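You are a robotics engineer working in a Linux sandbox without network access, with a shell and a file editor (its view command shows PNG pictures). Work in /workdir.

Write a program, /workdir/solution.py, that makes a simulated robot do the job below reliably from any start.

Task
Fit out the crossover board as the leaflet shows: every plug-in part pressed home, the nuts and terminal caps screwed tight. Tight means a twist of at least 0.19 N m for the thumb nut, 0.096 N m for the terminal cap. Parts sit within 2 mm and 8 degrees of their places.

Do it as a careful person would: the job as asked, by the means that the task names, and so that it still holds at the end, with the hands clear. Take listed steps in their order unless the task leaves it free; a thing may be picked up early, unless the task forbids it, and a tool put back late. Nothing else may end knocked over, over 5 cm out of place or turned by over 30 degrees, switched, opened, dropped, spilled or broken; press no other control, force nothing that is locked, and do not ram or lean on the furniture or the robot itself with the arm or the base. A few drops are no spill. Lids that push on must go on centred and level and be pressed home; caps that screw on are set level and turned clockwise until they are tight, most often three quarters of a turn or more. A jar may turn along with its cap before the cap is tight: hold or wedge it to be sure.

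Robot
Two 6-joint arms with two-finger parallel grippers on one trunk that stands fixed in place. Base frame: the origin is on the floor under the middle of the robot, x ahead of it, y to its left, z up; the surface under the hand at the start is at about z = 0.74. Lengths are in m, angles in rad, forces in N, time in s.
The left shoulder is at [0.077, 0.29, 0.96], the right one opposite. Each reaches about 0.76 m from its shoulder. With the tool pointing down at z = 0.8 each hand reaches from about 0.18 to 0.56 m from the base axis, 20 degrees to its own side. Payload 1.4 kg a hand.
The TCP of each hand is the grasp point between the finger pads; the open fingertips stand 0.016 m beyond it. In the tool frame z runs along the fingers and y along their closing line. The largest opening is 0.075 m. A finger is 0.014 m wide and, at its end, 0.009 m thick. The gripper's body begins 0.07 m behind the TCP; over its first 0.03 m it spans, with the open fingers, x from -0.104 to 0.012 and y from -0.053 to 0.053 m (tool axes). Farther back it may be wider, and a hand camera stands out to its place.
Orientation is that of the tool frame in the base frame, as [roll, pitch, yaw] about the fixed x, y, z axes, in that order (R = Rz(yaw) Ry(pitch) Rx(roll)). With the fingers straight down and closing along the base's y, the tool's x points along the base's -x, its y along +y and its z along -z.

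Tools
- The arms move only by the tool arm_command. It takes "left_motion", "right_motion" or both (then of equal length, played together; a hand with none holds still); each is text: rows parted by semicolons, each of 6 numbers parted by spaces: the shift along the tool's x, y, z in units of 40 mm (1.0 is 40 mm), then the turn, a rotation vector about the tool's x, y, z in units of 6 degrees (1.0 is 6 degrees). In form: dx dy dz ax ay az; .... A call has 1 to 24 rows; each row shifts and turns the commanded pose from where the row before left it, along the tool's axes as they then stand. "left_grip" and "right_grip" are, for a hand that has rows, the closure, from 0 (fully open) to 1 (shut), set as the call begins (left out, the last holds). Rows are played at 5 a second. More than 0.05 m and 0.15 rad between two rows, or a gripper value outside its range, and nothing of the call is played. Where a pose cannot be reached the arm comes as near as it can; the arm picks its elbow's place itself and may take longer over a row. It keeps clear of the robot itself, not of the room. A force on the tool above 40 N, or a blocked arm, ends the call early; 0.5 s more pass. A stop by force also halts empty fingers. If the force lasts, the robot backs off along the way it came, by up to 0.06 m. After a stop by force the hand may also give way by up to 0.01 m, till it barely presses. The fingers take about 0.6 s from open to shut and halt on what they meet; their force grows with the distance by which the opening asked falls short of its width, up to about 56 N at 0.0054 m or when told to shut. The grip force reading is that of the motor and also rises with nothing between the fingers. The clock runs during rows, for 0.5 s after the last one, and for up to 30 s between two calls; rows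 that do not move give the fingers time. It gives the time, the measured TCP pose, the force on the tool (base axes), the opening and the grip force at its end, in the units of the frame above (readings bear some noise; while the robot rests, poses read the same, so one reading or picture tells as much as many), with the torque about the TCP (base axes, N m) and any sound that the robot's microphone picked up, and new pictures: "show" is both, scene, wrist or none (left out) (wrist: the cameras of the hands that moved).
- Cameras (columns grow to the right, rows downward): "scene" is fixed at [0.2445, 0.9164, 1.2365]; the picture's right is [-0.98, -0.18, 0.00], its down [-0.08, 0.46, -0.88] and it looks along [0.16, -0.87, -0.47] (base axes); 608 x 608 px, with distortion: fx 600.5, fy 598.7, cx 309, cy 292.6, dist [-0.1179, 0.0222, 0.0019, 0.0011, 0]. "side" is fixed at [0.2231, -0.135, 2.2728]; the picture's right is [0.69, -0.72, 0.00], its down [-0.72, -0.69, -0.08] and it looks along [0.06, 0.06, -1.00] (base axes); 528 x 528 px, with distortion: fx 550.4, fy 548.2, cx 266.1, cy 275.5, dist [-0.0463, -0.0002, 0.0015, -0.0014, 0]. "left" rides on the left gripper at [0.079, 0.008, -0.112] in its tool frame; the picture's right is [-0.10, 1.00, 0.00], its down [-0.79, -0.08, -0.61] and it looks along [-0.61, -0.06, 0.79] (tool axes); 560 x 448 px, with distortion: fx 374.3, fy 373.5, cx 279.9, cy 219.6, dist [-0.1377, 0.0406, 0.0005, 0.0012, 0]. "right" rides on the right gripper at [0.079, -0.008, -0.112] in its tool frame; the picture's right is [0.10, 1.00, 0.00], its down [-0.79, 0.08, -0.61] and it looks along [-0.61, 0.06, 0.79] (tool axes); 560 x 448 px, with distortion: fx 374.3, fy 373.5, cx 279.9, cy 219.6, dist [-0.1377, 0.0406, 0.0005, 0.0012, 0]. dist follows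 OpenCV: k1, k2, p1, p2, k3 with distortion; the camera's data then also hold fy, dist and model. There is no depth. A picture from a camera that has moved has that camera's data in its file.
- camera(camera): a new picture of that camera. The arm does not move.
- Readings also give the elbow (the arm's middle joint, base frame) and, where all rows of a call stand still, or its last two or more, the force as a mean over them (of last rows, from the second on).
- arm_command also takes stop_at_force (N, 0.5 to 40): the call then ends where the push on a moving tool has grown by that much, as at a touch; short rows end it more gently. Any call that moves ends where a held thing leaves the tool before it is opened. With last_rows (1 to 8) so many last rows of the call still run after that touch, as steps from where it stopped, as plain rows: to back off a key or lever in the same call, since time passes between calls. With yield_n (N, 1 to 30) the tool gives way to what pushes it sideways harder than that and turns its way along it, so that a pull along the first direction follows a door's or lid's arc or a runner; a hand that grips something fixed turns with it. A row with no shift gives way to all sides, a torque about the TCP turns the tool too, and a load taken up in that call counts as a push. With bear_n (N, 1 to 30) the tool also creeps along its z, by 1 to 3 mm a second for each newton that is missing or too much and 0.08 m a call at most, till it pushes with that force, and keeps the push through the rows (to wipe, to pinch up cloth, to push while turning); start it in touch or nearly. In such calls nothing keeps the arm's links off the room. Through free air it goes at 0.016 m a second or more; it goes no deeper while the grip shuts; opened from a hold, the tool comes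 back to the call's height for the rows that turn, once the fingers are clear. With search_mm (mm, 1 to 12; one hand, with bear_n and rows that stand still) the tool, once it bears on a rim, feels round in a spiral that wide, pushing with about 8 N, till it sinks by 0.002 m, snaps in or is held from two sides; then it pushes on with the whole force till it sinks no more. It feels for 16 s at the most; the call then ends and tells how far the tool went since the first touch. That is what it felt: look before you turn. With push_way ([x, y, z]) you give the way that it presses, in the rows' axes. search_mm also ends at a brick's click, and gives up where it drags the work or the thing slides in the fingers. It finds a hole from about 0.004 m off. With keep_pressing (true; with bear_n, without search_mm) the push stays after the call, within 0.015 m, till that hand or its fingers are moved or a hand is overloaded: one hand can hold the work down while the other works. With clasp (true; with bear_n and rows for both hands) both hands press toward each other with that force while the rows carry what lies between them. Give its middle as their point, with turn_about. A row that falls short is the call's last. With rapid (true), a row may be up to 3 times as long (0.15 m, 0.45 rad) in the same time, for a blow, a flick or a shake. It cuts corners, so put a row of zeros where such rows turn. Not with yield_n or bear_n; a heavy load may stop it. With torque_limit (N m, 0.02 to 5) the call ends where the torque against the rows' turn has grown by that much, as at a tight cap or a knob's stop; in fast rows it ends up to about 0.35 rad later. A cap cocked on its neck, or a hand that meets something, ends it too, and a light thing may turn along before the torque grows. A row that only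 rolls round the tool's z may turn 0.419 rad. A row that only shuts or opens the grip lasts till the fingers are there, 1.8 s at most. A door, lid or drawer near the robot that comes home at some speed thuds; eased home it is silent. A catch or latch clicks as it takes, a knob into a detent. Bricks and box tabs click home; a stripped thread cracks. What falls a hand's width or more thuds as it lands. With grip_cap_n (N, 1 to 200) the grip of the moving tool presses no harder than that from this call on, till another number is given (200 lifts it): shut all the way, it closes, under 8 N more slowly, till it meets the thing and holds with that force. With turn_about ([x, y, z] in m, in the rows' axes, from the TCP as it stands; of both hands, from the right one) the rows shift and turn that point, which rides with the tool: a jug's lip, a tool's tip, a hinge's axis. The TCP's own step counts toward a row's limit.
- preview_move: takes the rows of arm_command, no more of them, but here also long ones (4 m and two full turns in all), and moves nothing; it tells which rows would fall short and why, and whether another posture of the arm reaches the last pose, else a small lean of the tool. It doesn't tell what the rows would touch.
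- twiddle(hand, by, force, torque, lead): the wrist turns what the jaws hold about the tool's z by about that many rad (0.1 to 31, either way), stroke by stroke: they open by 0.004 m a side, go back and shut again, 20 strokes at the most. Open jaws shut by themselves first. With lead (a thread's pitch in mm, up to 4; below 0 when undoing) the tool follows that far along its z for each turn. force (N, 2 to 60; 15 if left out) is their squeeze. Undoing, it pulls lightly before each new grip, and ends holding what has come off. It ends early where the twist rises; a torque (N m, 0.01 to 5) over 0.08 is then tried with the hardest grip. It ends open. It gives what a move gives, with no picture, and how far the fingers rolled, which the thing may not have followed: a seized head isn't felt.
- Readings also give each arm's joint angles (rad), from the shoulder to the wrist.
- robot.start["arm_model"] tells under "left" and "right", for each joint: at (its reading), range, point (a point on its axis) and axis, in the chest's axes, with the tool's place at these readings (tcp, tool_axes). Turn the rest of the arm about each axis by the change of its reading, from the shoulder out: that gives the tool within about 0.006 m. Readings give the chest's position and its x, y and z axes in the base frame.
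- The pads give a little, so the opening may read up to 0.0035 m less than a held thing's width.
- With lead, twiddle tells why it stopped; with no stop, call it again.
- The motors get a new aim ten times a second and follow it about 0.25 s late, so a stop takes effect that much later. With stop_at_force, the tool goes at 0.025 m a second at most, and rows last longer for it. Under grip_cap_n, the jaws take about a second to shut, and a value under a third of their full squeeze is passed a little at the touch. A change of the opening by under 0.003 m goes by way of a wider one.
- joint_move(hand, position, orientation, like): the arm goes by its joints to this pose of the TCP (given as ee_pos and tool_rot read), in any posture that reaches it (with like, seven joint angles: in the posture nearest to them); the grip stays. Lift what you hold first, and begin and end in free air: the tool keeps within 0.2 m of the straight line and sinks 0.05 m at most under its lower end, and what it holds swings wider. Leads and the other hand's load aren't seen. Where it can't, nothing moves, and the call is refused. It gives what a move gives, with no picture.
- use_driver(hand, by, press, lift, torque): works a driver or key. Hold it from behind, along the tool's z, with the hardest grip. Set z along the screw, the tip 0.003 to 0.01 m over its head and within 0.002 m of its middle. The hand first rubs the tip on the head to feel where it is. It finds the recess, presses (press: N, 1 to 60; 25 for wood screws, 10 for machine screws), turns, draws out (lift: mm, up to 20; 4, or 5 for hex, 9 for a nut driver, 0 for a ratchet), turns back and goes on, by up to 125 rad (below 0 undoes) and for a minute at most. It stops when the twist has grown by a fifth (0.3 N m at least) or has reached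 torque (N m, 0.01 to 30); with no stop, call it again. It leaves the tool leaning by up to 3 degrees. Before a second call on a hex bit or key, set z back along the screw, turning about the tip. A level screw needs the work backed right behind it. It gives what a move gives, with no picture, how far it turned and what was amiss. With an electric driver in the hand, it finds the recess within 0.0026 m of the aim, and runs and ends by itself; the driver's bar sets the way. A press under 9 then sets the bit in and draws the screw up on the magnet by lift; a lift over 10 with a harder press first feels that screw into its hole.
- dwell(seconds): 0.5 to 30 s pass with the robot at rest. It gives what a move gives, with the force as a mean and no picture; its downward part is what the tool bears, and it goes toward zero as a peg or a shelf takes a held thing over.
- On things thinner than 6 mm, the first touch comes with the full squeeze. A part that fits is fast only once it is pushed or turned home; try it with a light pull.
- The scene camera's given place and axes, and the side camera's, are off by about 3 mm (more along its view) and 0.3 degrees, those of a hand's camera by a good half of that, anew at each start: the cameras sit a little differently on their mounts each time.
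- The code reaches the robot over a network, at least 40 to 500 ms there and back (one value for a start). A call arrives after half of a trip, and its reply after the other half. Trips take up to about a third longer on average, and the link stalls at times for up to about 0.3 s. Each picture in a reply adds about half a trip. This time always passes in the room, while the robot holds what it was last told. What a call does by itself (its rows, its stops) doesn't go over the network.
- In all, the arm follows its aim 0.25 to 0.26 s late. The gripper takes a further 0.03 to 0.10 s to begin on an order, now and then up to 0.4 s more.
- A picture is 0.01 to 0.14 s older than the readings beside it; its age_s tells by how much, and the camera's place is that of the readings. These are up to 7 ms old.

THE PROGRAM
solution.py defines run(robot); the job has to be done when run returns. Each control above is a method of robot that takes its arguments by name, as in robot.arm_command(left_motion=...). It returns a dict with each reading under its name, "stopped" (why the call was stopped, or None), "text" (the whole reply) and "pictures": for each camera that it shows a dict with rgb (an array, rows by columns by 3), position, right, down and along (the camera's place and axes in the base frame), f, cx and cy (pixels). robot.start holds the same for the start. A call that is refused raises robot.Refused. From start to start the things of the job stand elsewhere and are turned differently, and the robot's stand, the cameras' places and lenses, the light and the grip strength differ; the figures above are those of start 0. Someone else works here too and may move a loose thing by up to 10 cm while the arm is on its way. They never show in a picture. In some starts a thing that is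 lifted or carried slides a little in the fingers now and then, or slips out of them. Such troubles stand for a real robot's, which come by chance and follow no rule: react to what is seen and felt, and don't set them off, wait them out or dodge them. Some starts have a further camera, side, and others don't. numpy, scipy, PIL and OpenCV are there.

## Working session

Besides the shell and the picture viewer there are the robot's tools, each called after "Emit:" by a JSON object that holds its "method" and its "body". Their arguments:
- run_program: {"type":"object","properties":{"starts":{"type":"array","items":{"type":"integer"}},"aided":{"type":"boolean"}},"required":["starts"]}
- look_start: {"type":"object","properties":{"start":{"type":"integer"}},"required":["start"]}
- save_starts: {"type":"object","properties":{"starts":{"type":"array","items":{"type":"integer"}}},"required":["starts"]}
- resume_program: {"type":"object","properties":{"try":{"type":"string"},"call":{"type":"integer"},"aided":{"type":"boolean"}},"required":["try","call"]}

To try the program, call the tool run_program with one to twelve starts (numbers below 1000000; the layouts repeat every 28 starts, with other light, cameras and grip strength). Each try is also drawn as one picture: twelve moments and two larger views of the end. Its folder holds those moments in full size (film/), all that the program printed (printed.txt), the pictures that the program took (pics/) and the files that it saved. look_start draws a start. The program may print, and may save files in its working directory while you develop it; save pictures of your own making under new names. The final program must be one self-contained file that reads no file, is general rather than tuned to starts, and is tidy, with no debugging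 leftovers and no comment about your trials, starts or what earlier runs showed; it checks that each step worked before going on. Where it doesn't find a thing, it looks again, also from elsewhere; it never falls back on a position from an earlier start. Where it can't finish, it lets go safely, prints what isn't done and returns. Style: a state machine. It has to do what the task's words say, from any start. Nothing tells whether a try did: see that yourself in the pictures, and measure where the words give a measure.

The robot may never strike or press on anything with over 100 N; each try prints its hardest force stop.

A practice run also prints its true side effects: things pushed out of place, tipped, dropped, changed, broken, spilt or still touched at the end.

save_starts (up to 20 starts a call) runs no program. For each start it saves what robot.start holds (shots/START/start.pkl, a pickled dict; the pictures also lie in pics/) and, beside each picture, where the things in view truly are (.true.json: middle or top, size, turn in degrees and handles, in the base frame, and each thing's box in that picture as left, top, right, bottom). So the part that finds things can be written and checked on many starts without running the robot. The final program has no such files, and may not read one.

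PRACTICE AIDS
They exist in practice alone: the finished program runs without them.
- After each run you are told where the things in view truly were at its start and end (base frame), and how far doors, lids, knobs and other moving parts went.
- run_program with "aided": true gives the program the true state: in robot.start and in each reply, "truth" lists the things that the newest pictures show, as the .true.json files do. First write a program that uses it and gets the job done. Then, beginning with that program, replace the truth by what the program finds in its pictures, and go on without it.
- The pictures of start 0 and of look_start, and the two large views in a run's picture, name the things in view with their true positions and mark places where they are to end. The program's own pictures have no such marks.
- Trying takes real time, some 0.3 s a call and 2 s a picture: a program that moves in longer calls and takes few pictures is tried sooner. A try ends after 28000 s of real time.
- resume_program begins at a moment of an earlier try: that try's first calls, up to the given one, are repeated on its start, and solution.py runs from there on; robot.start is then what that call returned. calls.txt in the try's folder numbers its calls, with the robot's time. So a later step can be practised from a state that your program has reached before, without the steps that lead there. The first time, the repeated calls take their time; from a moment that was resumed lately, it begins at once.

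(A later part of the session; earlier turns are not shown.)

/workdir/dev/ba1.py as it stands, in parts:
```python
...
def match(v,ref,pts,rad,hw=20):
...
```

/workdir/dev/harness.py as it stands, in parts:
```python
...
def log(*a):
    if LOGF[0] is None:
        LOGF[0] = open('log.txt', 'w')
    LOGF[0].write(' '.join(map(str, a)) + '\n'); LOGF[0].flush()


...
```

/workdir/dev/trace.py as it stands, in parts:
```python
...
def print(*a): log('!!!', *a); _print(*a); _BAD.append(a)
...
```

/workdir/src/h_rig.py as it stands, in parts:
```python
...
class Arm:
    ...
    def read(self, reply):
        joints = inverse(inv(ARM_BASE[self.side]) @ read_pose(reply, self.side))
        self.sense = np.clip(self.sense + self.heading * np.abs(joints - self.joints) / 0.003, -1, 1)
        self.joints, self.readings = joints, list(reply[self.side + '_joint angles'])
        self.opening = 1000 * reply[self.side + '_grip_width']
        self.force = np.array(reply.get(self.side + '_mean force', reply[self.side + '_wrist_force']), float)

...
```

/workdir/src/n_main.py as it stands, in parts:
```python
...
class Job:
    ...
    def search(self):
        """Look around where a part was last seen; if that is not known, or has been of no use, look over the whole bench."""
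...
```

```bash
cd /workdir; cat src/k_see.py
```

```text
from j_grasp import *
from contextlib import suppress
from itertools import product


# ------------------------------------------------------------------- looking

BENCH = np.array([[TABLE_FRONT + 4, -560], [335, 595]])
LOOKALIKES = (CEMENT, LOAD)
PLAINEST_FIRST = [[kind for kind in KINDS if kind.colour in HUES], [LARGE_COIL, MEDIUM_COIL], [BLACK_CAP, CEMENT], [LOAD]]


class Looker(Planner):
    """Finds the board, the leaflet and the parts, and measures them."""

    def __init__(self, robot):
        super().__init__(robot)
        self.leaflet = self.last_seen = None
        self.spares, self.mistaken = [], []

    def find_leaflet(self, views, margin):
        """Take the leaflet for an obstacle, which reaches margin mm beyond what the views suggest."""
        picture = self.robot.start['pictures']['scene']
        low, high = np.array([(50, -340), (380, 340)])
        if self.leaflet is not None:
            low, high = np.maximum(low, self.leaflet[:2, 3] - 130), np.minimum(high, self.leaflet[:2, 3] + 130)
            points = apply(self.leaflet, leaflet_probes()[0][:, 0])
            views = sorted(views, key=lambda view: -view.sees(view.project(points)).sum())[:8]
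        self.leaflet = search_leaflet([View(picture, self.calibration.arms['base'] @ camera_pose(picture))] + views, low, high)
        sheet = Solid(self.leaflet @ shift([8, 0, 140]), [13 + margin / 4, 216 + margin, 165])
        prop = Solid(self.leaflet @ shift([57, 0, 140]), [62 + margin / 4, 165 + 1.6 * margin, 165])
        foot = Solid(self.leaflet @ turn(1, -LEAFLET_SLANT) @ shift([95, 0, 0]), [95, 212 + margin, 3])
        self.backdrop = [BACK_OF_BENCH, sheet, prop, foot]

    def seat_cameras(self):
        for arm in self.arms:
            view = self.view(arm, self.robot.start['pictures'][arm.side])
            seat, support, information = fit_seat(view, arm.side, arm.opening)
            if support > 0.4:
                self.calibration.seats[arm.side] = (seat, np.linalg.cholesky(information).T)
        self.calibration.fit()

    def lock_on(self, arm):
        """Search a view from high above for the board, and take it as the arm's first sighting."""
        calibration, views = self.calibration, []
        for _ in range(6):
            for joints in self.viewpoints(arm, np.zeros(3), (300, 350), (55, 85), views, (8, 16)):
                views.append(self.view(arm, self.picture(arm.side, self.go_alone(arm, joints))))
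                view, fits = views[-1], []
                area = min(3 * calibration.doubt(arm.side, arm.joints), 130)
                for view.pose in search_board(view, area, np.array([-5, -2.5, 0, 2.5, 5]) * DEG)[:4]:
                    fits.append(track_board(view, FITTINGS, 8) or (None, None, 0))
                view.pose, information, good = max(fits, key=lambda fit: fit[2])[:3]
                if good >= 40:
                    calibration.add(arm.side, arm.joints, arm.sense, view.pose, information)
                    calibration.fit(4)
                    return view
                view.pose = arm.pose @ arm.mount
        raise Trouble('the board is not to be found')

    def calibrate(self, arm, count):
        """Look at the board in the postures about which the least is known."""
        views = []
        for _ in range(count):
            target = np.array([0, self.random.uniform(-70, 70), 0])
            choices = self.viewpoints(arm, target, (190, 260), (50, 88), count=40)
            if choices:
                doubts = np.array([self.calibration.doubt(arm.side, joints) for joints in choices])
                with suppress(NoWay):
                    views.append(self.look_from(arm, choices[np.argmin(np.abs(doubts - 4))]))
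        return views

    def find_board(self):
        self.seat_cameras()
        self.find_leaflet([], 80)
        views = []
        for arm in self.arms:
            views.append(self.lock_on(arm))
            self.find_leaflet(views, 60)
            views += self.calibrate(arm, 5)
        return views

    def nearer_arm(self, point):
        return min(self.arms, key=lambda arm: norm(arm.foot[:3, 3] - point))

    def survey(self, area, views):
        """Add to the views until each spot of an area of the table has been seen from two sides."""
        spots = np.stack(np.meshgrid(*map(np.arange, area[0] + 5, area[1], (25, 25)), TABLE + 8), -1).reshape(-1, 3)
        spots = spots[gaps(np.c_[spots, np.zeros(len(spots))][:, None], self.backdrop) > 10]
        lens = {arm: self.view(arm, self.robot.start['pictures'][arm.side]) for arm in self.arms}

        def shows(view):
            return view.sees(view.project(spots)) & (norm(spots - view.eye) < 430) & (unit(view.eye - spots)[:, 2] > 0.68)

        wanted = np.maximum(2 - sum((shows(view) for view in views), np.zeros(len(spots))), 0)
        for _ in range(26):
            if np.sum(wanted ** 2) <= 0.015 * len(spots):
                break
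            side = spots[np.argmax(wanted * (2000 + spots[:, 1])), 1]
            targets = self.random.choice(spots, 3, p=unit(wanted * np.exp((spots[:, 1] - side).clip(None, 0) / 120)) ** 2)
            options = []
            for target in targets:
                arm = self.nearer_arm(target)
                for joints in self.viewpoints(arm, target, (250, 340), (55, 88), aims=(0, 14), count=8):
                    lens[arm].pose = self.calibration.camera(arm.side, joints)
                    fresh = min([norm(view.eye - lens[arm].eye) for view in views] + [80]) / 80
                    options.append((fresh * shows(lens[arm]) @ wanted ** 2, arm, joints))
            gain, arm, joints = max(options, key=lambda option: option[0], default=(0, None, None))
            if gain:
                with suppress(NoWay):
                    views.append(self.look_from(arm, joints))
                    wanted = np.maximum(wanted - shows(views[-1]), 0)
            else:
                wanted[norm(spots[:, None] - targets).min(1) < 40] = 0
        return views

    def take_stock(self, area, views):
        """Replace what is known of the loose parts in an area of the table by what the views show."""
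        x, y = np.meshgrid(*map(np.arange, area[0], area[1], (3.0, 3.0)), indexing='ij')
        grid = np.stack([x, y, np.where((np.abs(x) < 95) & (np.abs(y) < 150), 8, -6)], -1)
        dots = np.concatenate([grid, 0 * grid[..., :1]], -1)[..., None, :]
        known = self.loose() + self.spares
        inside = [part for part in known if np.all((part.pose[:2, 3] > area[0] + 10) & (part.pose[:2, 3] < area[1] - 10))]
        self.parts, self.spares = [part for part in self.parts if part not in known], []
        total, weights = colour_maps(views, grid, self.backdrop[1:] + self.things())
        total *= ((gaps(dots, self.backdrop[1:]) > 12) & (x > TABLE_FRONT + 8))[..., None]
        for group, count in product(PLAINEST_FIRST, (2, 5)):
            total *= gaps(dots, self.things())[..., None] > 4
            kinds = [kind for kind in group if self.missing(kind)]
            spots = [(kind, *spot) for kind in kinds
                     for spot in colour_spots(kind, total, weights, grid, self.missing(kind) + (3 if kind.colour in HUES else 5))]
            spots += [(part.kind, part.pose[:3, 3], 0.5) for part in inside if part.kind in kinds
                      and not any(kind is part.kind and norm((spot - part.pose[:3, 3])[:2]) < 6 for kind, spot, _ in spots)]
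            found = [self.sight(*spot, views, count) for spot in spots]
            found += [part for part in known if part.kind in kinds and part not in inside + self.spares]
            for part in sorted(filter(None, found), key=lambda part: -part.score):
                if not self.is_taken(part):
                    (self.parts if self.missing(part.kind) else self.spares).append(part)

    def loose(self):
        return [part for part in self.parts if not part.place and part.in_hand is None]

    def missing(self, kind):
        return max(sum(place.kind is kind for place in PLACES) - sum(part.kind is kind for part in self.parts), 0)

    def is_taken(self, part):
        """Whether something else is known to be where the part seems to lie."""
        middle, lying = part.pose[:3, 3], [each for each in self.parts if each.in_hand is None]
        core = place_balls(part.pose, part_balls(part.kind) * [0.55, 0.55, 0.55, 0])
        return (gaps(core, [each.solids[0] for each in lying if not each.rough]) < -1
                or any(norm(each.pose[:2, 3] - middle[:2]) < max(16, each.kind.half[0]) for each in lying)
                or any(kind is part.kind and norm(spot - middle) < 12 for kind, spot in self.mistaken))

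    def sight(self, kind, spot, clarity, views, count):
        """The part near the spot, if it is there, as the best two of the count nearest views show it."""
        ring, solids = spot + norm(kind.half) * np.array([EX, EY, -EX, -EY]), BOARD + RAILS + self.things()
        merits = [view.sees(view.project(ring)).mean() ** 2 * view.scale(spot) * unit(view.eye - spot)[2] ** 2 for view in views]
        fits = []
        for view in [views[k] for k in np.argsort(merits)[::-1][:count] if merits[k] > 0.2]:
            pose, support = self.fit_resting(kind, [view], spot, 13 if kind is LOAD else max(9, 0.8 * kind.half[0]), solids, 2)
            fits.append((support, likeness(kind, pose, [view], solids), pose, view))
        if not fits:
            return None
        fits = sorted(fits, key=lambda fit: -fit[0] - fit[1])[:2]
        support, colour = np.mean([fit[:2] for fit in fits], 0)
        part = Part(kind, max(fits, key=lambda fit: fit[0])[2], support + colour + clarity, support < 0.64)
        self.orient(part, [fit[3] for fit in fits], solids)
        return part if support > 0.3 and colour > (0.05 if kind is LOAD else 0.15) and support + colour > 0.62 else None

    @staticmethod
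    def fit_resting(kind, views, spot, reach, solids, count):
        """The best fit to the views of a part that rests on the table, the board or a rail, and its support."""
        x, y = spot[:2]
        edge = gaps(np.array([[x, y, -1, 0]]), BOARD + RAILS)
        levels = [TABLE] * bool(edge > -0.5 or max(abs(x) - 90, abs(y) - 145) > 0) + [0] * bool(edge < reach)
        poses = np.concatenate([resting_poses(kind, x, y, level) for level in levels])
        moves = square_grid(reach, 1.5, (-1.5, 1.5) if len(views) > 1 else (0,))
        scores = outline_scores(kind, views, poses, moves, solids)
        if not kind.pitch:
            scores *= 0.85 + 0.15 * poses[:, 2, 2:3]
        fits = [fit_part(kind, views, pose, spread_along(inv(pose), [5, 5, 2], [1, 1, 8]), solids, (4, 3, 2))[:2]
                for pose in best_few(poses, moves, scores, count)]
        return max(fits, key=lambda fit: fit[1])

    @staticmethod
    def fit_leaning(kind, views, spot, solids):
        """The best fit to the views of a part in any attitude, and its support."""
        poses, moves = leaning_poses(kind, spot), square_grid(10, 2, np.arange(-8, 15, 2))
        fits = [fit_part(kind, views, pose, spread_along(np.eye(4), [4] * 3, [10] * 3), solids, (6, 4, 3, 2))[:2]
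                for pose in best_few(poses, moves, outline_scores(kind, views, poses, moves, solids, 1.0), 10)]
        corners = np.c_[body_edges(kind)[0][:, -1], np.zeros(len(body_edges(kind)[0]))]
        sunk = [-gaps(place_balls(pose, corners), [TABLE_TOP] + BOARD + RAILS) for pose, _ in fits]
        return max(((pose, support - 0.04 * max(depth - 2, 0)) for (pose, support), depth in zip(fits, sunk)), key=lambda fit: fit[1])

    @staticmethod
    def orient(part, views, solids):
        """Turn the part's pose so that it has its top where the views show it; a coil is the same either way up."""
        kind, poses = part.kind, part.pose @ turnings(part.kind)
        evidence = poses[:, 2, 2] if kind in COILS else top_evidence(kind, views, poses, solids)
        part.pose = poses[np.argmax(evidence + 1.5 * bool(kind.torque) * (poses[:, 2, 2] > 0.9))]
        part.oriented = kind in COILS or (kind is not CAN and lead_of_best(evidence, poses) > 4)
        if kind.torque:
            part.pose = fit_part(kind, views, part.pose, spread_along(np.eye(4), [1.5] * 3, [0.5] * 3), solids)[0]

    def measure(self, part, views, leaning):
        """Fit a loose part, or one that looks like it, to close views; tell whether they bear it out."""
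        spot, fits = part.pose[:3, 3], []
        solids = BOARD + RAILS + [solid for solid in self.things(part) if solid.distance(spot) > 2]
        unfitted = [kind for kind in LOOKALIKES if any(place.kind is kind and not self.filled(place) for place in PLACES)]
        for kind in unfitted if part.kind in unfitted and not part.sure else [part.kind]:
            pose, support = self.fit_resting(kind, views, spot, 12, solids, 5)
            if leaning:
                other, better = self.fit_leaning(kind, views, spot, solids)
                pose, support = (other, better) if better > support + 0.04 else (pose, support)
            fits.append((support, kind, pose))
        support, kind, pose = max(fits, key=lambda fit: fit[0] + 0.03 * (fit[1] is part.kind))
        colour = likeness(kind, pose, views, solids)
        if support < 0.42 or colour < (0.0 if kind in LOOKALIKES and support > 0.6 else 0.12 if kind is LOAD else 0.25):
            return False
        part.kind, part.pose, part.score, part.rough = kind, pose, support + colour + 1, support < 0.68 and not leaning
        part.sure = support > 0.68
        self.orient(part, views, solids)
        return True

    def filled(self, place):
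        return next((part for part in self.parts if part.place is place), None)

    def look_closely(self, point, count, views=()):
        """The views, and count more of a point from other sides."""
        arm, views = self.nearer_arm(point), list(views)
        for _ in range(count):
            views += [self.look_from(arm, joints) for joints in self.viewpoints(arm, point, apart_from=views)]
        return views

    def is_seated(self, part, views):
        """Whether the views bear out that a part is where it was put."""
        kind, solids = part.kind, BOARD + self.things(part)
        pose, support, _ = fit_part(kind, views, part.pose, spread_along(np.eye(4), [1, 1, 3], [1, 1, 2]), solids)
        off = (pose - part.pose)[:3, 3]
        coloured = kind.colour not in HUES or likeness(kind, pose, views, solids) > 0.15
        return support > 0.45 and norm(off[:2]) < 2 and abs(off[2]) < 2.5 and coloured

    def confirm(self, part, views):
        """Whether a part is where it was put, as the views or else fresh ones show."""
        return self.is_seated(part, views) or self.is_seated(part, self.look_closely(part.pose[:3, 3], 3))

    def inspect(self, part):
        """Look at a loose part from close by, and tell whether it is there."""
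        views, there = [], False
        for count in (2, 1):
            views = self.look_closely(part.pose[:3, 3], count, views)
            there = bool(views) and self.measure(part, views, count == 1)
            propped = gaps(place_balls(part.pose, part_balls(part.kind)), BOARD + RAILS + self.things(part)) < 3
            if there and not (part.rough or propped):
                break
        for other in self.parts:
            if there and other.rough and norm(other.pose[:3, 3] - part.pose[:3, 3]) < 70:
                self.measure(other, views, True)
        return there
```

```bash
cd /workdir; cat > dev/t119.py <<'E'
import re,glob,sys,numpy as np
rows=[]
for f in sorted(glob.glob('runs/03[4-9]_start*/log.txt')+glob.glob('runs/04*_start*/log.txt')):
    kind=None;seq=[]
    L=open(f).read().splitlines()
    for i,l in enumerate(L):
        m=re.match(r'#\d+ t\d+ cpu\d+ LOCATE (.*)',l)
        if m: kind=m[1]
        if l.startswith('    hover'): seq=[]
        m=re.match(r'    touch #(\d+) aim .* got \[(.*?)\] z (\S+) TRUE \[(.*?)\] yaw \S+ tilt (\S+)',l)
        if m: seq.append((int(m[1]),eval(m[2]),float(m[3]),eval(m[4]),float(m[5])))
        if seq and (l.startswith('    swing') or l.startswith('!!!')) and kind and re.search(sys.argv[1],kind):
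            seen=next((x for x in L[i:i+4] if 'seen' in x),'')
            m=re.search(r'(True|False).* h (\S+) TRUE \[(.*?)\]',seen)
            end=f'{m[1]} trueh {float(m[2])+eval(m[3])[2]:.1f}' if m and l.startswith('    swing') else l[:50]
            print(f[5:-8],f'#{seq[0][0]}',' '.join(f'{z:.1f}({t[2]:+.1f})' for _,g,z,t,tl in seq),'| got',seq[-1][1][:2],'|',end); seq=[]
E
python dev/t119.py nut | cut -c1-230
```

```text
034_start11 #253 4.8(+0.8) | got (-0.9, -0.1) | True trueh 5.6
034_start11 #312 10.4(-0.7) 6.6(-0.9) | got (-1.2, -0.8) | True trueh 5.7
034_start11 #925 5.9(+0.0) | got (-0.3, -0.5) | True trueh 5.9
034_start13 #110 16.0(+0.8) 0.9(-0.1) | got (1.0, -0.9) | !!! PICK: the part has slipped out of the fingers
034_start13 #171 7.4(+2.8) 4.3(+1.9) | got (0.4, -0.4) | True trueh 6.2
034_start13 #261 8.1(+2.1) 4.6(+1.6) | got (0.7, 0.3) | True trueh 6.2
034_start13 #322 5.7(+0.6) | got (0.3, 0.0) | True trueh 6.3
034_start14 #127 5.0(+1.0) | got (0.6, 1.1) | True trueh 6.0
034_start14 #181 5.7(+0.4) | got (-0.0, 0.6) | True trueh 6.2
034_start14 #236 5.7(+0.7) | got (0.0, 0.1) | True trueh 6.4
034_start16 #207 4.8(+0.8) | got (0.2, -0.1) | True trueh 5.6
034_start16 #266 6.9(+2.8) | got (1.3, 0.5) | True trueh 5.7
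034_start16 #321 5.0(+0.7) | got (-0.0, -0.0) | True trueh 5.7
034_start17 #138 5.4(+0.6) | got (-0.4, 0.3) | True trueh 5.9
034_start17 #202 5.0(+1.1) | got (-0.2, -0.4) | True trueh 6.1
034_start17 #306 8.6(+1.2) 8.8(+1.1) 5.3(+0.6) | got (-0.4, -0.3) | True trueh 5.9
034_start18 #176 8.6(+1.5) 5.0(+1.1) | got (1.5, -0.6) | True trueh 6.1
034_start18 #293 8.4(+1.9) 4.7(+1.6) | got (0.5, -0.2) | True trueh 6.3
034_start18 #371 5.7(+0.6) | got (0.4, 0.6) | True trueh 6.3
035_start19 #148 5.4(+0.8) | got (-0.1, 0.5) | True trueh 6.2
035_start19 #227 5.6(+0.6) | got (0.2, 0.1) | True trueh 6.2
035_start19 #284 5.9(+0.4) | got (-0.3, 0.0) | True trueh 6.3
035_start20 #134 4.9(+1.3) | got (-0.1, -0.3) | True trueh 6.4
035_start20 #195 4.9(+1.5) | got (0.8, -0.6) | True trueh 6.4
035_start20 #251 5.2(+1.2) | got (0.4, 0.1) | True trueh 6.4
035_start21 #126 5.9(+0.3) | got (0.2, 0.6) | True trueh 6.2
035_start21 #208 7.2(+3.0) 4.0(+2.3) | got (-0.5, 0.2) | True trueh 6.3
035_start21 #279 6.0(+0.2) | got (1.0, 0.2) | True trueh 6.2
035_start22 #146 4.5(+1.8) | got (0.4, -0.2) | True trueh 6.3
035_start22 #214 5.0(+1.2) | got (-0.0, 0.2) | True trueh 6.2
035_start22 #269 5.7(+0.6) | got (-0.9, -0.2) | True trueh 6.3
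035_start23 #167 5.5(+1.0) | got (-0.8, 0.3) | True trueh 6.5
035_start23 #222 5.4(+1.1) | got (-0.6, 0.6) | True trueh 6.5
035_start23 #276 4.9(+1.6) | got (0.4, 0.1) | True trueh 6.5
035_start24 #149 10.3(-0.2) 7.0(-0.8) | got (-0.5, 1.8) | True trueh 6.3
035_start24 #211 5.4(+0.9) | got (-0.5, 0.2) | True trueh 6.3
035_start24 #277 5.9(+0.4) | got (-0.7, -0.4) | True trueh 6.3
035_start25 #168 6.0(+0.6) | got (-0.3, 0.5) | True trueh 6.7
035_start25 #231 5.8(+0.8) | got (-0.0, -0.4) | True trueh 6.7
035_start25 #288 6.2(+0.4) | got (0.1, 0.3) | True trueh 6.6
035_start26 #129 4.6(+1.0) | got (0.0, 1.0) | True trueh 5.6
035_start26 #185 6.3(-0.6) | got (-0.0, -0.0) | True trueh 5.8
035_start26 #243 5.8(+0.1) | got (0.1, 0.2) | True trueh 5.9
036_start112 #144 5.4(+1.1) | got (0.9, 0.4) | True trueh 6.5
036_start112 #199 5.0(+1.4) | got (-0.3, 0.2) | True trueh 6.5
036_start112 #251 6.2(+0.3) | got (0.3, -0.9) | True trueh 6.5
036_start113 #160 19.4(+1.1) 4.4(+1.1) -0.7(+1.3) | got (1.6, -1.2) | !!! PICK: the part has slipped out of the fingers
036_start113 #239 5.5(+0.7) | got (-0.3, 0.7) | True trueh 6.3
036_start113 #296 5.9(+0.3) | got (0.3, -0.1) | True trueh 6.3
036_start113 #367 5.1(+1.2) | got (0.5, 0.1) | True trueh 6.3
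036_start114 #133 5.9(-0.3) | got (-1.3, -0.2) | True trueh 5.7
036_start114 #216 5.4(+0.2) | got (-0.3, 0.6) | True trueh 5.6
036_start114 #288 5.4(+0.2) | got (-0.1, -0.2) | True trueh 5.6
036_start115 #126 5.7(+0.7) | got (0.0, 0.0) | True trueh 6.4
036_start115 #176 5.6(+0.9) | got (-0.4, -0.0) | True trueh 6.5
036_start115 #238 5.1(+1.3) | got (-0.2, -0.4) | True trueh 6.3
036_start116 #125 6.9(+3.4) | got (-3.0, 1.0) | False trueh 5.3
036_start116 #150 21.9(+2.4) 22.2(+3.0) 21.9(+3.3) 21.8(+3.4) 21.9(+3.3) 21.7(+3.5) 21.5(+3.7) 7.3(+2.9) 7.0(+3.2) | got (3.4, 4.0) | False trueh 6.2
036_start116 #185 17.2(+2.1) 17.0(+3.4) 17.2(+2.1) 17.0(+2.3) 16.8(+2.6) 16.9(+2.4) 17.1(+2.3) 17.0(+2.3) 17.0(+3.3) 16.8(+2.6) | got (-1.1, -2.9) | !!! FIT: the thumb nut does not go in
036_start116 #203 17.0(+3.4) 17.0(+3.4) 17.1(+3.3) 16.9(+3.5) 16.8(+3.5) 16.8(+2.6) 16.7(+2.7) 16.9(+2.5) 16.8(+3.6) 16.8(+2.6) | got (1.0, 0.8) | !!! FIT: the thumb nut does not go in
036_start116 #221 17.2(+2.2) 16.5(+2.9) 16.5(+2.9) 16.4(+3.9) 16.7(+2.6) 16.6(+2.8) 16.5(+2.9) 16.5(+2.9) 16.5(+2.8) 16.2(+3.1) | got (1.5, 0.8) | !!! FIT: the thumb nut does not go in
036_start116 #240 16.7(+3.7) 16.4(+3.9) 16.5(+2.9) 16.2(+3.1) 16.3(+3.0) 16.1(+3.2) 16.3(+3.0) 16.8(+3.5) 16.2(+3.1) 16.3(+3.0) | got (-0.7, 2.1) | !!! FIT: the thumb nut does not go in
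036_start116 #323 5.9(+0.7) | got (-0.0, 0.0) | True trueh 6.6
036_start116 #455 5.3(+1.3) | got (-0.7, 1.1) | True trueh 6.6
036_start117 #155 5.6(+0.4) | got (-1.0, 0.5) | True trueh 6.0
036_start117 #221 5.5(+0.8) | got (0.2, -0.2) | True trueh 6.3
036_start117 #278 5.5(+0.8) | got (-0.0, 0.5) | True trueh 6.3
036_start118 #180 4.3(+2.8) | got (0.6, 0.2) | True trueh 7.1
036_start118 #250 5.6(+1.7) | got (-0.0, 0.0) | True trueh 7.3
036_start118 #303 2.4(+4.9) | got (0.6, 1.2) | True trueh 7.3
036_start119 #146 8.4(+1.6) 5.0(+0.9) | got (0.8, -0.7) | True trueh 5.9
036_start119 #249 4.5(+1.7) | got (0.2, -0.4) | True trueh 6.2
036_start119 #323 5.5(+0.7) | got (0.0, -0.5) | True trueh 6.2
036_start120 #144 4.9(+0.9) | got (1.8, 0.1) | True trueh 5.9
036_start120 #209 8.0(+1.9) 4.4(+1.5) | got (1.2, 0.5) | True trueh 5.9
036_start120 #281 5.4(+0.6) | got (0.7, -0.1) | True trueh 6.0
036_start121 #182 5.2(+1.1) | got (-0.9, 0.3) | True trueh 6.3
036_start121 #236 4.4(+2.1) | got (-0.3, -0.9) | True trueh 6.5
036_start121 #296 4.8(+1.8) | got (-0.3, -0.0) | True trueh 6.6
036_start122 #137 5.1(+1.2) | got (-0.2, 0.1) | True trueh 6.3
036_start122 #197 8.9(+1.5) 5.9(+0.4) | got (-0.5, 1.0) | True trueh 6.4
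036_start122 #366 12.0(-7.4) 11.7(-7.1) 11.9(-7.3) 11.6(-7.0) 12.0(-7.4) 11.6(-7.0) 11.6(-7.0) 11.8(-7.2) 11.6(-7.0) 11.7(-7.1) | got (2.2, 1.0) | !!! FIT: the thumb nut does not go in
036_start122 #394 8.7(-4.0) 8.7(-4.0) 8.6(-3.9) 8.8(-4.1) 8.3(-3.6) 8.7(-4.1) 8.9(-4.3) 8.7(-4.1) 8.8(-4.1) 8.5(-3.9) | got (-3.0, -1.4) | !!! FIT: the thumb nut does not go in
036_start122 #423 9.1(-4.5) 8.6(-4.0) 8.8(-4.2) 8.9(-4.3) 8.7(-4.1) 8.7(-4.1) 8.5(-3.9) 9.2(-4.6) 8.8(-4.2) 9.1(-4.5) | got (-0.6, 1.2) | !!! FIT: the thumb nut does not go in
036_start122 #1082 5.3(+1.1) | got (-0.4, 0.2) | True trueh 6.4
036_start123 #155 5.5(+0.1) | got (0.5, 0.6) | True trueh 5.7
036_start123 #217 9.0(+1.0) 5.7(+0.3) | got (0.3, -0.5) | True trueh 6.1
036_start123 #283 11.5(-2.4) 11.8(-1.7) 8.7(-2.5) 11.9(-1.8) 12.0(-1.9) 12.2(-2.1) 12.0(-1.9) 11.7(-1.6) 12.0(-1.9) 11.7(-1.6) | got (1.8, 1.0) | !!! FIT: the thumb nut does not go in
036_start123 #304 11.3(-1.2) 7.6(-1.6) 11.0(-0.9) 11.2(-1.1) 11.0(-0.9) 10.9(-0.8) 10.8(-0.8) 11.1(-1.0) 11.1(-1.1) 10.7(-0.7) | got (0.6, -2.3) | !!! FIT: the thumb nut does not go in
036_start123 #322 11.0(-1.0) 11.0(-1.0) 7.6(-1.6) 10.9(-1.0) 11.2(-1.2) 11.0(-1.0) 11.0(-1.0) 11.2(-1.2) 10.9(-0.9) 10.8(-0.8) | got (-0.1, 0.3) | !!! FIT: the thumb nut does not go in
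036_start123 #340 11.1(-1.1) 7.5(-1.4) 7.7(-0.7) 11.0(-0.9) 11.0(-1.0) 7.6(-1.6) 11.2(-1.2) 10.8(-0.8) 7.5(-1.5) 7.3(-1.2) | got (-1.5, -0.6) | !!! FIT: the thumb nut does not go in
036_start123 #369 6.0(-0.1) | got (-0.3, 0.4) | True trueh 6.0
```

```bash
cd /workdir; sed -e "s/m=re.match(r'    touch #(\\\\d+) aim .\* got \\\\\[(.\*?)\\\\\] z (\\\\S+) TRUE.*/XX/" dev/t119.py >/dev/null; cat > dev/t120.py <<'E'
import re,glob,sys,numpy as np
out=[]
for f in sorted(glob.glob('runs/03[4-9]_start*/log.txt')+glob.glob('runs/04*_start*/log.txt')):
    if len(sys.argv)>1 and f[5:8]<sys.argv[1]: continue
    kind=None;seq=[]
    L=open(f).read().splitlines()
    for i,l in enumerate(L):
        m=re.match(r'#\d+ t\d+ cpu\d+ LOCATE (.*)',l)
        if m: kind=m[1]
        if l.startswith('    hover'): seq=[]
        m=re.match(r'    touch #(\d+) aim .* got \[(.*?)\] z (\S+)',l)
        if m: seq.append(float(m[3]))
        if seq and (l.startswith('    swing') or l.startswith('!!!')) and kind and 'terminal' in kind:
            seen=next((x for x in L[i:i+4] if 'seen' in x),'')
            m=re.search(r'(True|False) \d \S+ \S+ \[(.*?)\]',seen)
            out.append(','.join(map(str,seq))+(f'[{m[1][0]}{eval(m[2])[2]:+.1f}]' if m and l.startswith('    swing') else '[!!]')); seq=[]
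print('  '.join(out))
E
python dev/t120.py; grep -n "#3[2-9][0-9]\|^!!!\|hold\|took\|pass" runs/036_start122/log.txt | awk -F: '$1>135 && $1<260' | cut -d: -f2- | grep -v touch | cut -c1-170 | head -90
```

```text
3.7[T-2.0]  3.6[T-0.5]  5.0[T-0.3]  3.8[T-0.8]  2.8[T+1.8]  3.1[T-0.4]  1.8[T+0.8]  3.2[T-0.7]  8.1,2.3[T+0.4]  3.4[T+1.0]  3.8[T-1.0]  3.0[T-0.3]  2.7[T+0.1]  3.4[T-0.6]  2.1[T+1.0]  2.4[T+0.1]  9.9,9.4,4.2[T+0.0]  3.1[T-0.5]  4.3[T-1.4]  3.5[T-0.5]  2.7[T+0.7]  2.7[T-0.1]  2.4[T-0.6]  3.4[T-0.8]  1.8[T+0.5]  2.5[T+0.1]  3.1[T+0.4]  2.8[T-0.2]  3.8[T+1.1]  2.6[T+0.1]  3.7[T-1.3]  2.7[T-0.1]  2.6[T-0.1]  2.6[T-0.0]  3.0[T+1.2]  1.9[T+0.6]  1.8[T+0.4]  3.2[T-0.8]  1.4[T+1.3]  3.0[T-0.3]  10.1,9.9,4.3[T-1.0]  1.6[T+0.2]  2.3[T+0.3]  3.7[T-1.1]  3.4[T+0.0]  2.5[T+0.1]  4.7[T-1.8]  3.8[T-1.0]  5.1[T-2.4]  3.2[T-0.3]
      hold 0.4  UNSTEADY [-0.2, 0.0, -0.3, 0.0, -0.0, -0.0] TRUE [46.2, 117.8, -111.8] yaw -38 tilt 0 vs 155
    pass closing [-1.0, 0.0, 0.0] z [0.0, 0.21, -0.98] at [-0.0, -3.2, 15.2]
      hold 0.42  UNSTEADY [0.1, -0.0, 0.2, 0.0, -0.0, -0.0] TRUE [-6.6, 134.7, -47.8] yaw 15 tilt 0 vs 58
!!! DECIDE: the fingers have missed the thumb nut
      hold 0.51   [0.2, -0.1, 0.3, -0.0, 0.2, 0.0] TRUE [45.7, 25.1, -55.2] yaw -44 tilt 0 vs 119
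      hold 0.41  UNSTEADY [-0.1, 0.0, -0.1, -0.0, -0.2, -0.0] TRUE [42.9, 26.6, -56.9] yaw -44 tilt 0 vs 120
    pass closing [-1.0, 0.0, 0.0] z [0.0, 0.21, -0.98] at [-0.0, -3.2, 15.2]
      hold 0.54   [-0.0, 0.0, -0.1, -0.0, 0.0, 0.0] TRUE [28.0, -94.8, -105.7] yaw 4 tilt 0 vs 42
!!! DECIDE: the fingers have missed the thumb nut
      hold 0.53   [0.1, -0.0, 0.3, 0.1, 0.1, -0.0] TRUE [25.1, -47.4, -170.4] yaw -43 tilt 0 vs 118
    pass closing [-1.0, 0.0, 0.0] z [0.0, 0.21, -0.98] at [-0.0, -3.2, 15.2]
      hold 0.44   [-0.1, 0.0, -0.3, 0.0, 0.2, -0.0] TRUE [23.3, 47.3, -100.2] yaw -19 tilt 0 vs 43
!!! DECIDE: the fingers have missed the thumb nut
      hold 0.37  UNSTEADY [-0.1, 0.1, -0.3, -0.0, -0.1, -0.0] TRUE [-38.1, 7.3, -106.5] yaw -65 tilt 0 vs 119
    pass closing [-1.0, 0.0, 0.0] z [0.0, 0.21, -0.98] at [-0.0, -3.2, 15.2]
      hold 0.52   [-0.1, -0.2, -0.1, 0.0, -0.2, -0.0] TRUE [-92.6, -40.7, -103.9] yaw -2 tilt 0 vs 48
!!! DECIDE: the fingers have missed the thumb nut
    refit #323 0.54 [1.4, 0.2, 2.0, -0.0, 2.5, -0.0]
      hold 0.52   [0.0, 0.0, 0.1, -0.0, -0.2, -0.0] TRUE [-90.0, 41.2, 3.4] yaw 0 tilt 0 vs 90
#327 t858 cpu28 LOCATE thumb nut
#331 t867 cpu29 PICK 
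    refit #332 0.58 [-3.8, 0.7, -0.3, 0.0, -0.0, 0.0]
    took #340 left [26.0, 26.0] 26.2
    refit #341 0.55 [-1.6, -0.1, -1.7, -0.4, -2.5, 0.0]
      hold 0.37  UNSTEADY [0.1, 0.3, 0.0, -0.1, -0.0, 0.0] TRUE [-86.4, 36.1, 11.0] yaw 60 tilt 0 vs 0
#341 t885 cpu30 EXAMINE 
    refit #344 0.57 [1.6, -0.5, 0.9, 1.7, 6.0, 0.0]
      hold 0.39  UNSTEADY [0.1, 0.2, 0.0, -0.0, 0.1, 0.0] TRUE [-1.6, 103.2, -128.1] yaw 6 tilt 0 vs 57
    refit #344 0.53 [0.2, -0.5, 3.1, 0.1, 0.5, 0.0]
    refit #347 0.5 [1.1, -0.7, 0.5, 0.6, 1.1, -0.0]
      hold 0.4  UNSTEADY [-0.6, 0.0, -0.4, -0.0, -0.1, 0.0] TRUE [-0.8, 43.3, -133.6] yaw 80 tilt 0 vs 71
    refit #347 0.6 [-0.7, 0.1, -9.7, -0.1, -0.5, -0.0]
    refit #350 0.49 [-0.3, 0.6, -0.9, 0.1, 1.2, 0.0]
      hold 0.42  UNSTEADY [-0.4, 0.1, -0.4, -0.0, 0.0, 0.0] TRUE [-93.0, 40.1, -95.0] yaw -12 tilt 0 vs 73
    refit #350 0.52 [2.2, -1.8, 4.2, -0.4, -1.1, 0.0]
    refit #353 0.58 [0.6, 0.1, 0.4, -0.3, 1.8, -0.0]
      hold 0.54   [0.1, -0.0, -0.1, -0.0, 0.1, 0.0] TRUE [37.5, 97.4, -86.0] yaw -46 tilt 0 vs 112
    refit #353 0.56 [1.4, -1.7, 0.1, 0.1, -0.8, -0.0]
#353 t906 cpu32 DECIDE 
    pass closing [0.87, 0.5, 0.0] z [0.1, -0.18, -0.98] at [-1.6, 2.8, 15.2]
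    refit #355 0.54 [1.1, -0.4, -1.5, -0.9, 3.0, 0.0]
      hold 0.46   [-0.1, -0.0, 0.1, 0.0, -0.1, -0.0] TRUE [-94.1, -3.5, -221.8] yaw -23 tilt 0 vs 92
    refit #355 0.52 [5.0, -0.9, 3.0, 0.5, 0.4, 0.0]
    took #359 right [26.0, 26.0] 24.7
    refit #361 0.54 [-1.8, 3.8, -1.5, 1.5, 1.1, 0.0]
      hold 0.42   [-0.3, 0.4, -0.5, 0.0, 0.0, -0.0] TRUE [-97.6, 22.7, -219.6] yaw -22 tilt 0 vs 93
#361 t923 cpu33 DECIDE 
#361 t923 cpu33 FIT 
    refit #365 0.57 [-1.1, 0.6, -2.6, -2.2, -1.6, 0.0]
      hold 0.4  UNSTEADY [-0.0, 0.0, -0.0, -0.0, -0.0, 0.0] TRUE [-0.7, 75.7, -20.1] yaw 60 tilt 0 vs 0
!!! FIT: the thumb nut does not go in
#375 t972 cpu33 RECOVER 
#377 t976 cpu33 EXAMINE 
    refit #382 0.56 [-0.5, -1.1, -3.1, 0.2, -0.4, -0.0]
      hold 0.39  UNSTEADY [-0.1, -0.1, 0.0, 0.1, 0.0, -0.0] TRUE [-80.6, 29.2, -102.4] yaw 64 tilt 0 vs 30
    refit #382 0.62 [-0.8, -1.6, -3.0, -6.7, -4.3, 0.0]
    refit #382 0.48 [-0.1, 0.0, -0.3, -0.1, 0.1, -0.0]
      hold 0.38  UNSTEADY [-0.0, 0.2, -0.1, -0.1, -0.0, 0.0] TRUE [-80.9, 28.3, -99.3] yaw 64 tilt 0 vs 23
```

```bash
cd /workdir; grep -n "stock\|measure\|LOCATE\|SEARCH\|laid\|!!!\|  seen" runs/036_start122/log.txt | cut -c1-420 | awk -F: '$1<420' | cut -d: -f2- | head -70
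```

```text
    stock 38 [('thumb ', [160.0, -42.0], 2.5), ('link p', [-13.0, 468.0], 2.5), ('tweete', [141.0, 185.0], 2.4), ('film c', [-99.0, 305.0], 2.4), ('thumb ', [95.0, -239.0], 2.4), ('power ', [-55.0, 528.0], 2.3), ('film c', [-88.0, 230.0], 2.3), ('can ca', [146.0, 451.0], 2.3), ('small ', [-61.0, -265.0], 2.2), ('red te', [4.0, -324.0], 2.0), ('thumb ', [137.0, 359.0], 1.9), ('large ', [25.0, -495.0], 2.4), ('medium
#47 t109 cpu13 LOCATE large coil
    measure large coil 2 True [27.3, -496.1, -4.1] up [0.01, -0.02, 1.0] score 1.71  oriented
    seen large  True 1 0.76 0.82 [-0.2, 0.2, -0.1] h 0.0 TRUE [-0.0, -0.0, 0.1] yaw 18 tilt 0 vs 0
#71 t168 cpu14 LOCATE medium coil
    measure medium coil 2 True [-80.9, -452.2, -4.0] up [-0.01, 0.0, 1.0] score 1.22 rough oriented
    measure medium coil 3 True [-82.5, -452.4, -3.8] up [0.03, 0.04, 1.0] score 1.31  oriented
    seen medium True 1 0.8 0.58 [-0.6, -0.3, 1.0] h 0.0 TRUE [-0.8, -0.1, 0.5] yaw 33 tilt 0 vs 0
#97 t221 cpu16 LOCATE small coil
    measure small coil 2 True [-61.0, -266.2, -7.0] up [-0.02, 0.0, 1.0] score 1.58  oriented
    seen small  True 1 0.75 0.81 [-0.1, 0.6, -0.8] h 0.0 TRUE [0.4, 0.7, 0.7] yaw -60 tilt 0 vs 0
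#120 t268 cpu17 LOCATE thumb nut
    measure thumb nut 2 True [160.0, -42.2, -9.7] up [-0.01, -0.0, 1.0] score 1.73  oriented
    seen thumb  True 1 0.8 0.89 [0.1, -0.0, 0.4] h 5.1 TRUE [-0.7, -0.2, 1.2] yaw 22 tilt 0 vs 0
    seen thumb  True 1 0.78 0.86 [0.1, -0.2, 0.3] h 0.0 TRUE [-0.8, -0.2, 0.4] yaw 41 tilt 0 vs 0
#178 t479 cpu18 LOCATE thumb nut
    measure thumb nut 2 True [96.5, -239.5, -8.7] up [-0.01, -0.01, 1.0] score 1.79  oriented
    seen thumb  True 1 0.73 0.88 [-0.1, 0.1, -0.5] h 5.9 TRUE [-0.4, -0.2, 0.5] yaw -63 tilt 0 vs 0
    seen thumb  True 1 0.78 0.92 [-0.1, 0.1, -0.5] h 0.0 TRUE [-0.3, -0.2, 0.4] yaw 60 tilt 0 vs 0
#238 t694 cpu20 LOCATE thumb nut
    measure thumb nut 2 True [143.2, 349.7, -6.4] up [-1.0, -0.0, -0.01] score 0.96 rough 
    measure thumb nut 3 True [135.9, 357.0, -4.1] up [-1.0, 0.0, 0.0] score 0.86  
!!! DECIDE: the fingers have missed the thumb nut
!!! DECIDE: the fingers have missed the thumb nut
!!! DECIDE: the fingers have missed the thumb nut
!!! DECIDE: the fingers have missed the thumb nut
    laid [144.3, -20.7, -1.5]
#327 t858 cpu28 LOCATE thumb nut
    measure thumb nut 2 True [147.3, -12.9, -5.5] up [-1.0, -0.0, 0.01] score 0.97 rough 
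    measure thumb nut 3 True [144.5, -17.2, -11.3] up [0.0, -0.0, 1.0] score 1.15  
!!! FIT: the thumb nut does not go in
!!! FIT: the thumb nut does not go in
!!! FIT: the thumb nut does not go in
    laid [48.4, -201.0, -9.0]
#454 t1166 cpu43 LOCATE thumb nut
    measure thumb nut 2 True [47.7, -208.2, -5.1] up [-1.0, 0.0, 0.01] score 1.12 rough 
    measure thumb nut 3 True [48.5, -209.6, -3.6] up [-1.0, -0.0, 0.02] score 0.91  
    laid [83.5, -214.6, -3.8]
#487 t1227 cpu50 LOCATE thumb nut
    measure thumb nut 2 True [83.6, -215.6, -0.5] up [-1.0, 0.0, 0.01] score 1.05 rough 
    measure thumb nut 3 True [83.6, -215.1, -1.7] up [-1.0, -0.0, -0.0] score 1.15  
```

```bash
cd /workdir; grep -n "stock\|measure\|LOCATE\|SEARCH\|laid\|!!!\|  seen" runs/036_start122/log.txt | cut -c1-700 | awk -F: '$1>=420 || $1<10' | cut -d: -f2- | grep -v "seen.*True" | head -70; grep -n "#23[89]\|#24[0-5]" runs/036_start122/calls.txt | head -3; ls runs/036_start122/pics | sed -n 1,3p; sed -n 238,246p runs/036_start122/calls.txt | cut -c1-120
```

```text
    stock 38 [('thumb ', [160.0, -42.0], 2.5), ('link p', [-13.0, 468.0], 2.5), ('tweete', [141.0, 185.0], 2.4), ('film c', [-99.0, 305.0], 2.4), ('thumb ', [95.0, -239.0], 2.4), ('power ', [-55.0, 528.0], 2.3), ('film c', [-88.0, 230.0], 2.3), ('can ca', [146.0, 451.0], 2.3), ('small ', [-61.0, -265.0], 2.2), ('red te', [4.0, -324.0], 2.0), ('thumb ', [137.0, 359.0], 1.9), ('large ', [25.0, -495.0], 2.4), ('medium', [-84.0, -453.0], 2.1), ('black ', [50.0, -289.0], 2.0), ('cement', [157.0, 242.0], 1.6), ('load p', [-84.0, 385.0], 2.0)]
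#47 t109 cpu13 LOCATE large coil
    measure large coil 2 True [27.3, -496.1, -4.1] up [0.01, -0.02, 1.0] score 1.71  oriented
!!! DECIDE: the fingers have missed the thumb nut
    laid [48.4, -200.2, -3.2]
#538 t1329 cpu56 LOCATE red terminal cap
    measure red terminal cap 2 True [3.2, -325.1, -4.9] up [0.01, -0.0, 1.0] score 1.44 rough 
    measure red terminal cap 3 True [3.3, -324.9, -5.3] up [0.02, 0.01, 1.0] score 1.4  
#593 t1480 cpu60 LOCATE black terminal cap
    measure black terminal cap 2 True [48.5, -291.0, -5.2] up [-0.01, 0.01, 1.0] score 1.25  oriented
#642 t1621 cpu62 LOCATE film capacitor
    measure film capacitor 2 True [-97.8, 304.3, -8.5] up [-1.0, -0.01, 0.0] score 1.66  oriented
    #676 ['heard: snap'] stopped in row 5 (right hand): the arm was blocked; the commanded pose is now the measured one
#680 t1688 cpu66 LOCATE film capacitor
    measure film capacitor 2 True [-87.8, 229.2, -6.8] up [-1.0, -0.0, 0.0] score 1.68  oriented
#738 t1795 cpu69 LOCATE box capacitor
#738 t1795 cpu69 SEARCH box capacitor
    stock 26 [('box ca', [53.0, -203.0], 2.6), ('link p', [-13.0, 468.0], 2.4), ('power ', [-55.0, 529.0], 2.4), ('can ca', [147.0, 451.0], 2.3), ('tweete', [141.0, 185.0], 2.1), ('thumb ', [-27.0, -194.0], 1.9), ('cement', [157.0, 244.0], 2.1), ('cement', [-81.0, 381.0], 1.5), ('load p', [8.0, 163.0], 1.7)]
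#774 t1879 cpu75 LOCATE box capacitor
    measure box capacitor 2 True [52.3, -204.2, -9.2] up [-1.0, 0.0, 0.0] score 1.76  oriented
#805 t1942 cpu77 LOCATE can capacitor
    measure can capacitor 2 True [146.5, 449.4, -5.2] up [1.0, -0.07, 0.0] score 1.54 rough 
    measure can capacitor 3 True [146.9, 449.4, -5.9] up [-0.81, -0.59, -0.02] score 1.53  
#854 t2042 cpu85 LOCATE link plug
    measure link plug 2 True [-11.4, 468.8, -11.4] up [-1.0, -0.01, -0.0] score 1.68  
#892 t2111 cpu87 LOCATE cement resistor
    measure cement resistor 2 True [158.0, 242.5, -12.3] up [-1.0, -0.0, -0.0] score 1.57  oriented
#920 t2167 cpu89 LOCATE power resistor
    measure power resistor 2 True [-54.3, 529.2, -11.0] up [-1.0, -0.01, -0.01] score 1.74  oriented
#957 t2232 cpu91 LOCATE cement resistor
    measure load plug 2 True [-83.1, 385.0, -7.3] up [-1.0, 0.0, -0.0] score 1.3  oriented
#960 t2240 cpu91 LOCATE cement resistor
    measure cement resistor 2 True [9.9, 167.4, -5.3] up [-1.0, -0.0, 0.0] score 1.27 rough 
    measure cement resistor 3 True [9.8, 167.8, -3.5] up [0.8, 0.0, -0.6] score 1.54  oriented
#995 t2309 cpu95 LOCATE tweeter fuse
    measure tweeter fuse 2 True [141.3, 184.9, -11.0] up [-1.0, -0.0, 0.0] score 1.72  oriented
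#1024 t2365 cpu97 LOCATE load plug
    measure load plug 2 True [-83.0, 384.3, -7.5] up [-1.0, -0.01, -0.0] score 1.3  oriented
#1062 t2439 cpu100 LOCATE thumb nut
    measure thumb nut 2 True [-27.5, -194.2, -9.1] up [-0.0, -0.01, 1.0] score 1.43 rough oriented
    measure thumb nut 3 True [-27.4, -193.9, -10.1] up [0.04, 0.05, 1.0] score 1.59  oriented
000_left.json
000_left.png
000_right.json
238 693.5 s arm_command
239 694.7 s joint_move
240 697.9 s arm_command
241 701.0 s arm_command
242 703.6 s arm_command
243 706.8 s arm_command
244 708.7 s arm_command
245 709.8 s arm_command
246 711.0 s arm_command
```

```bash
cd /workdir; cat src/f_paint.py; cat dev/fv.py | head -60
```

```text
from f_fit import *


# ------------------------------------------------- telling things by their colour

HUES = {'red': (1, 9, 0.4), 'orange': (21.5, 4.5, 0.55), 'brass': (39.5, 4, 0.5), 'yellow': (47, 5, 0.6),
        'green': (139, 20, 0.3), 'blue': (225, 12, 0.42), 'purple': (268, 16, 0.3)}
COLOURS = list(HUES) + ['white', 'grey', 'black']


def ramp(value, low, high):
    return np.clip((value - low) / (high - low), 0, 1)


@lru_cache(5)
def tones(view):
    """Pictures of hue, saturation and value (the table's is one), of neutrality, of detail and of the light around."""
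    pixels = view.rgb[::5, ::5][view.free[::5, ::5] > 0].astype(np.float32)
    plain = pixels[(np.ptp(pixels, axis=1) < 0.2 * pixels.max(1)) & (pixels.max(1) > 80) & (pixels.max(1) < 252)]
    table = np.median(plain, 0) if len(plain) > 300 else np.float32([170] * 3)
    hsv = cv2.cvtColor(cv2.GaussianBlur(view.rgb.astype(np.float32), (0, 0), 0.7) / table, cv2.COLOR_RGB2HSV)
    neutral = ramp(hsv[..., 1] * np.minimum(hsv[..., 2] / 0.4, 1), 0.24, 0.14)
    fine = np.log(hsv[..., 2] + 0.1)
    detail = np.abs(fine - cv2.GaussianBlur(fine, (0, 0), 2)) * cv2.erode(neutral * view.free, np.ones((5, 5)))
    around = np.where((view.free > 0) & (neutral > 0.5), 100 * hsv[..., 2], 95)[::4, ::4].clip(65, 255).astype(np.uint8)
    return hsv, neutral, cv2.GaussianBlur(detail, (0, 0), 2), cv2.medianBlur(around, 25)


def paint(view, points):
    """How much each of the points looks like each of the colours; in the lamp's glare brass looks yellow or white."""
    hsv, neutral, detail, around = tones(view)
    uv = view.project(points)
    hue, strength, value = np.moveaxis(sample(hsv, uv, cv2.INTER_NEAREST), -1, 0)
    relative = 100 * value / np.maximum(sample(around, uv / 4), 1)
    neutral, detail = sample(neutral, uv), sample(detail, uv)
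    shares = [ramp(np.abs(wrap(hue - middle, 360)), 1.4 * width, 0.7 * width) * ramp(strength, least - 0.12, least)
              * ramp(value, 0.12, 0.25) for middle, width, least in HUES.values()]
    shares += [neutral * ramp(relative, 1.05, 1.22), neutral * ramp(detail, 0.008, 0.025) * ramp(value, 0.3, 0.5),
               neutral * ramp(value, 0.65, 0.5) * ramp(relative, 0.8, 0.6)]
    red, _, blue = np.moveaxis(sample(view.rgb, uv), -1, 0)
    glare = ramp(red, 225, 245) * np.where(red - 40.0 > blue, (np.abs(hue - 50) < 16) * ramp(blue, 50, 80), 0.4 * (blue > 225))
    shares[COLOURS.index('brass')] = np.maximum(shares[COLOURS.index('brass')], glare)
    return np.stack(shares, -1)


def own_colour(kind, shares):
    """Of the shares of all colours, that which the part has; the colourless coils also show by the orange of their wire."""
    return shares[..., COLOURS.index(kind.colour)] + shares[..., COLOURS.index('orange')] * (kind in (LARGE_COIL, MEDIUM_COIL))


def colour_maps(views, grid, solids):
    """How much of each colour the views show at each point of the grid, and how well they show the point at all."""
    total, weights = np.zeros(grid.shape[:-1] + (len(COLOURS),), np.float32), np.zeros(grid.shape[:-1], np.float32)
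    for view in views:
        way = view.eye - grid
        weight = ramp(way[..., 2] / norm(way), 0.55, 0.8) * ramp(norm(way), 520, 300) * view.sees(view.project(grid))
        for solid in solids:
            near = (weight > 0) & np.all(np.abs(grid - solid.centre)[..., :2] < solid.extent[:2] + 3 * solid.extent[2] + 12, -1)
            weight[near] *= ~solid.hides(view.eye, grid[near], 2.5)
        seen = weight > 0
        if seen.any():
            total[seen] += weight[seen, None] * paint(view, grid[seen])
            weights += weight
    return total, weights


def colour_spots(kind, total, weights, grid, count):
    """The middles of the patches that have the part's colour and about its size, and how clear they are."""
    radius = kind.half[1:].mean() if kind.pitch else kind.half[0]
    amount, weight = (cv2.GaussianBlur(image, (0, 0), 0.5 * radius / (grid[1, 0, 0] - grid[0, 0, 0]))
                      for image in (own_colour(kind, total), weights))
    share, spots = amount / (weight + 0.15) * (weights > 0.05), []
    while share.max() > 0.25 and len(spots) < count:
        spots.append((grid.reshape(-1, 3)[np.argmax(share)], share.max()))
        share[norm(grid - spots[-1][0]) < 1.8 * radius] = 0
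    return spots


def likeness(kind, pose, views, solids=()):
    """How much more of the part's colour there is on its body than around it."""
    corners = part_outline(kind, np.zeros(3))[0][:, 2]
    inside, outside = [], []
    for view in views:
        uv = view.project(apply(pose, corners))
        if np.any(uv < -900):
            continue
        hull, middle = cv2.convexHull(uv.astype(np.float32))[:, 0], uv.mean(0)
        rim = (hull + np.linspace(0, 0.75, 4)[:, None, None] * (np.roll(hull, 1, 0) - hull)).reshape(-1, 2) - middle
        rings = ([0.3 * rim, 0.55 * rim, 0.8 * rim], [rim + 4 * view.scale(pose[:3, 3]) * unit(rim)])
        for shares, ring in zip((inside, outside), rings):
            points = view.eye + view.rays(middle + np.vstack(ring)) * (norm(view.eye - pose[:3, 3]) - 5)
            points = points[view.in_sight(points, solids)]
            shares += list(own_colour(kind, paint(view, points)))
    return np.sum(inside) / (len(inside) + 10) - 0.7 * np.sum(outside) / (len(outside) + 10)
import sys;sys.path[:0]=['/workdir/dev','/workdir/src']
from hold import *
def fits(run):
    C=[c for c in calls(run) if isinstance(c[2],dict)];f=open(f'/workdir/runs/{run}/fits.pkl','rb');out=[]
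    while True:
        try: h=pickle.load(f)
        except EOFError: break
        h['kind']=NAMED[h['kind']];h['run']=run
        if h['seq']: h['pic']=C[h['seq'][0]][2]['pictures'][h['seq'][1]];out.append(h)
    return out
def fview(h):
    p=load(h['pic']);v=View(p,h['view']);v.free=np.unpackbits(h['free']).reshape(v.rgb.shape[:2]);v.hands=[Hand(*x) for x in h['hands']];return v
if __name__=='__main__':
    ims=[]
    for h in fits(sys.argv[1]):
        if int(sys.argv[2])<=h['n']<=int(sys.argv[3]):
            v=fview(h);im=crop(v,h['post'][:3,3],h['kind'],[h['prior'],h['post']],half=28)
            if 'g' in sys.argv[4:]: im=(255*(im/255)**0.5).astype(np.uint8)
            cv2.putText(im,f"#{h['n']} {h['support']:.2f}",(3,14),0,0.5,(0,255,255),1);ims.append(im)
    sheet(ims[:15],'/workdir/dev/t.png',5)
```

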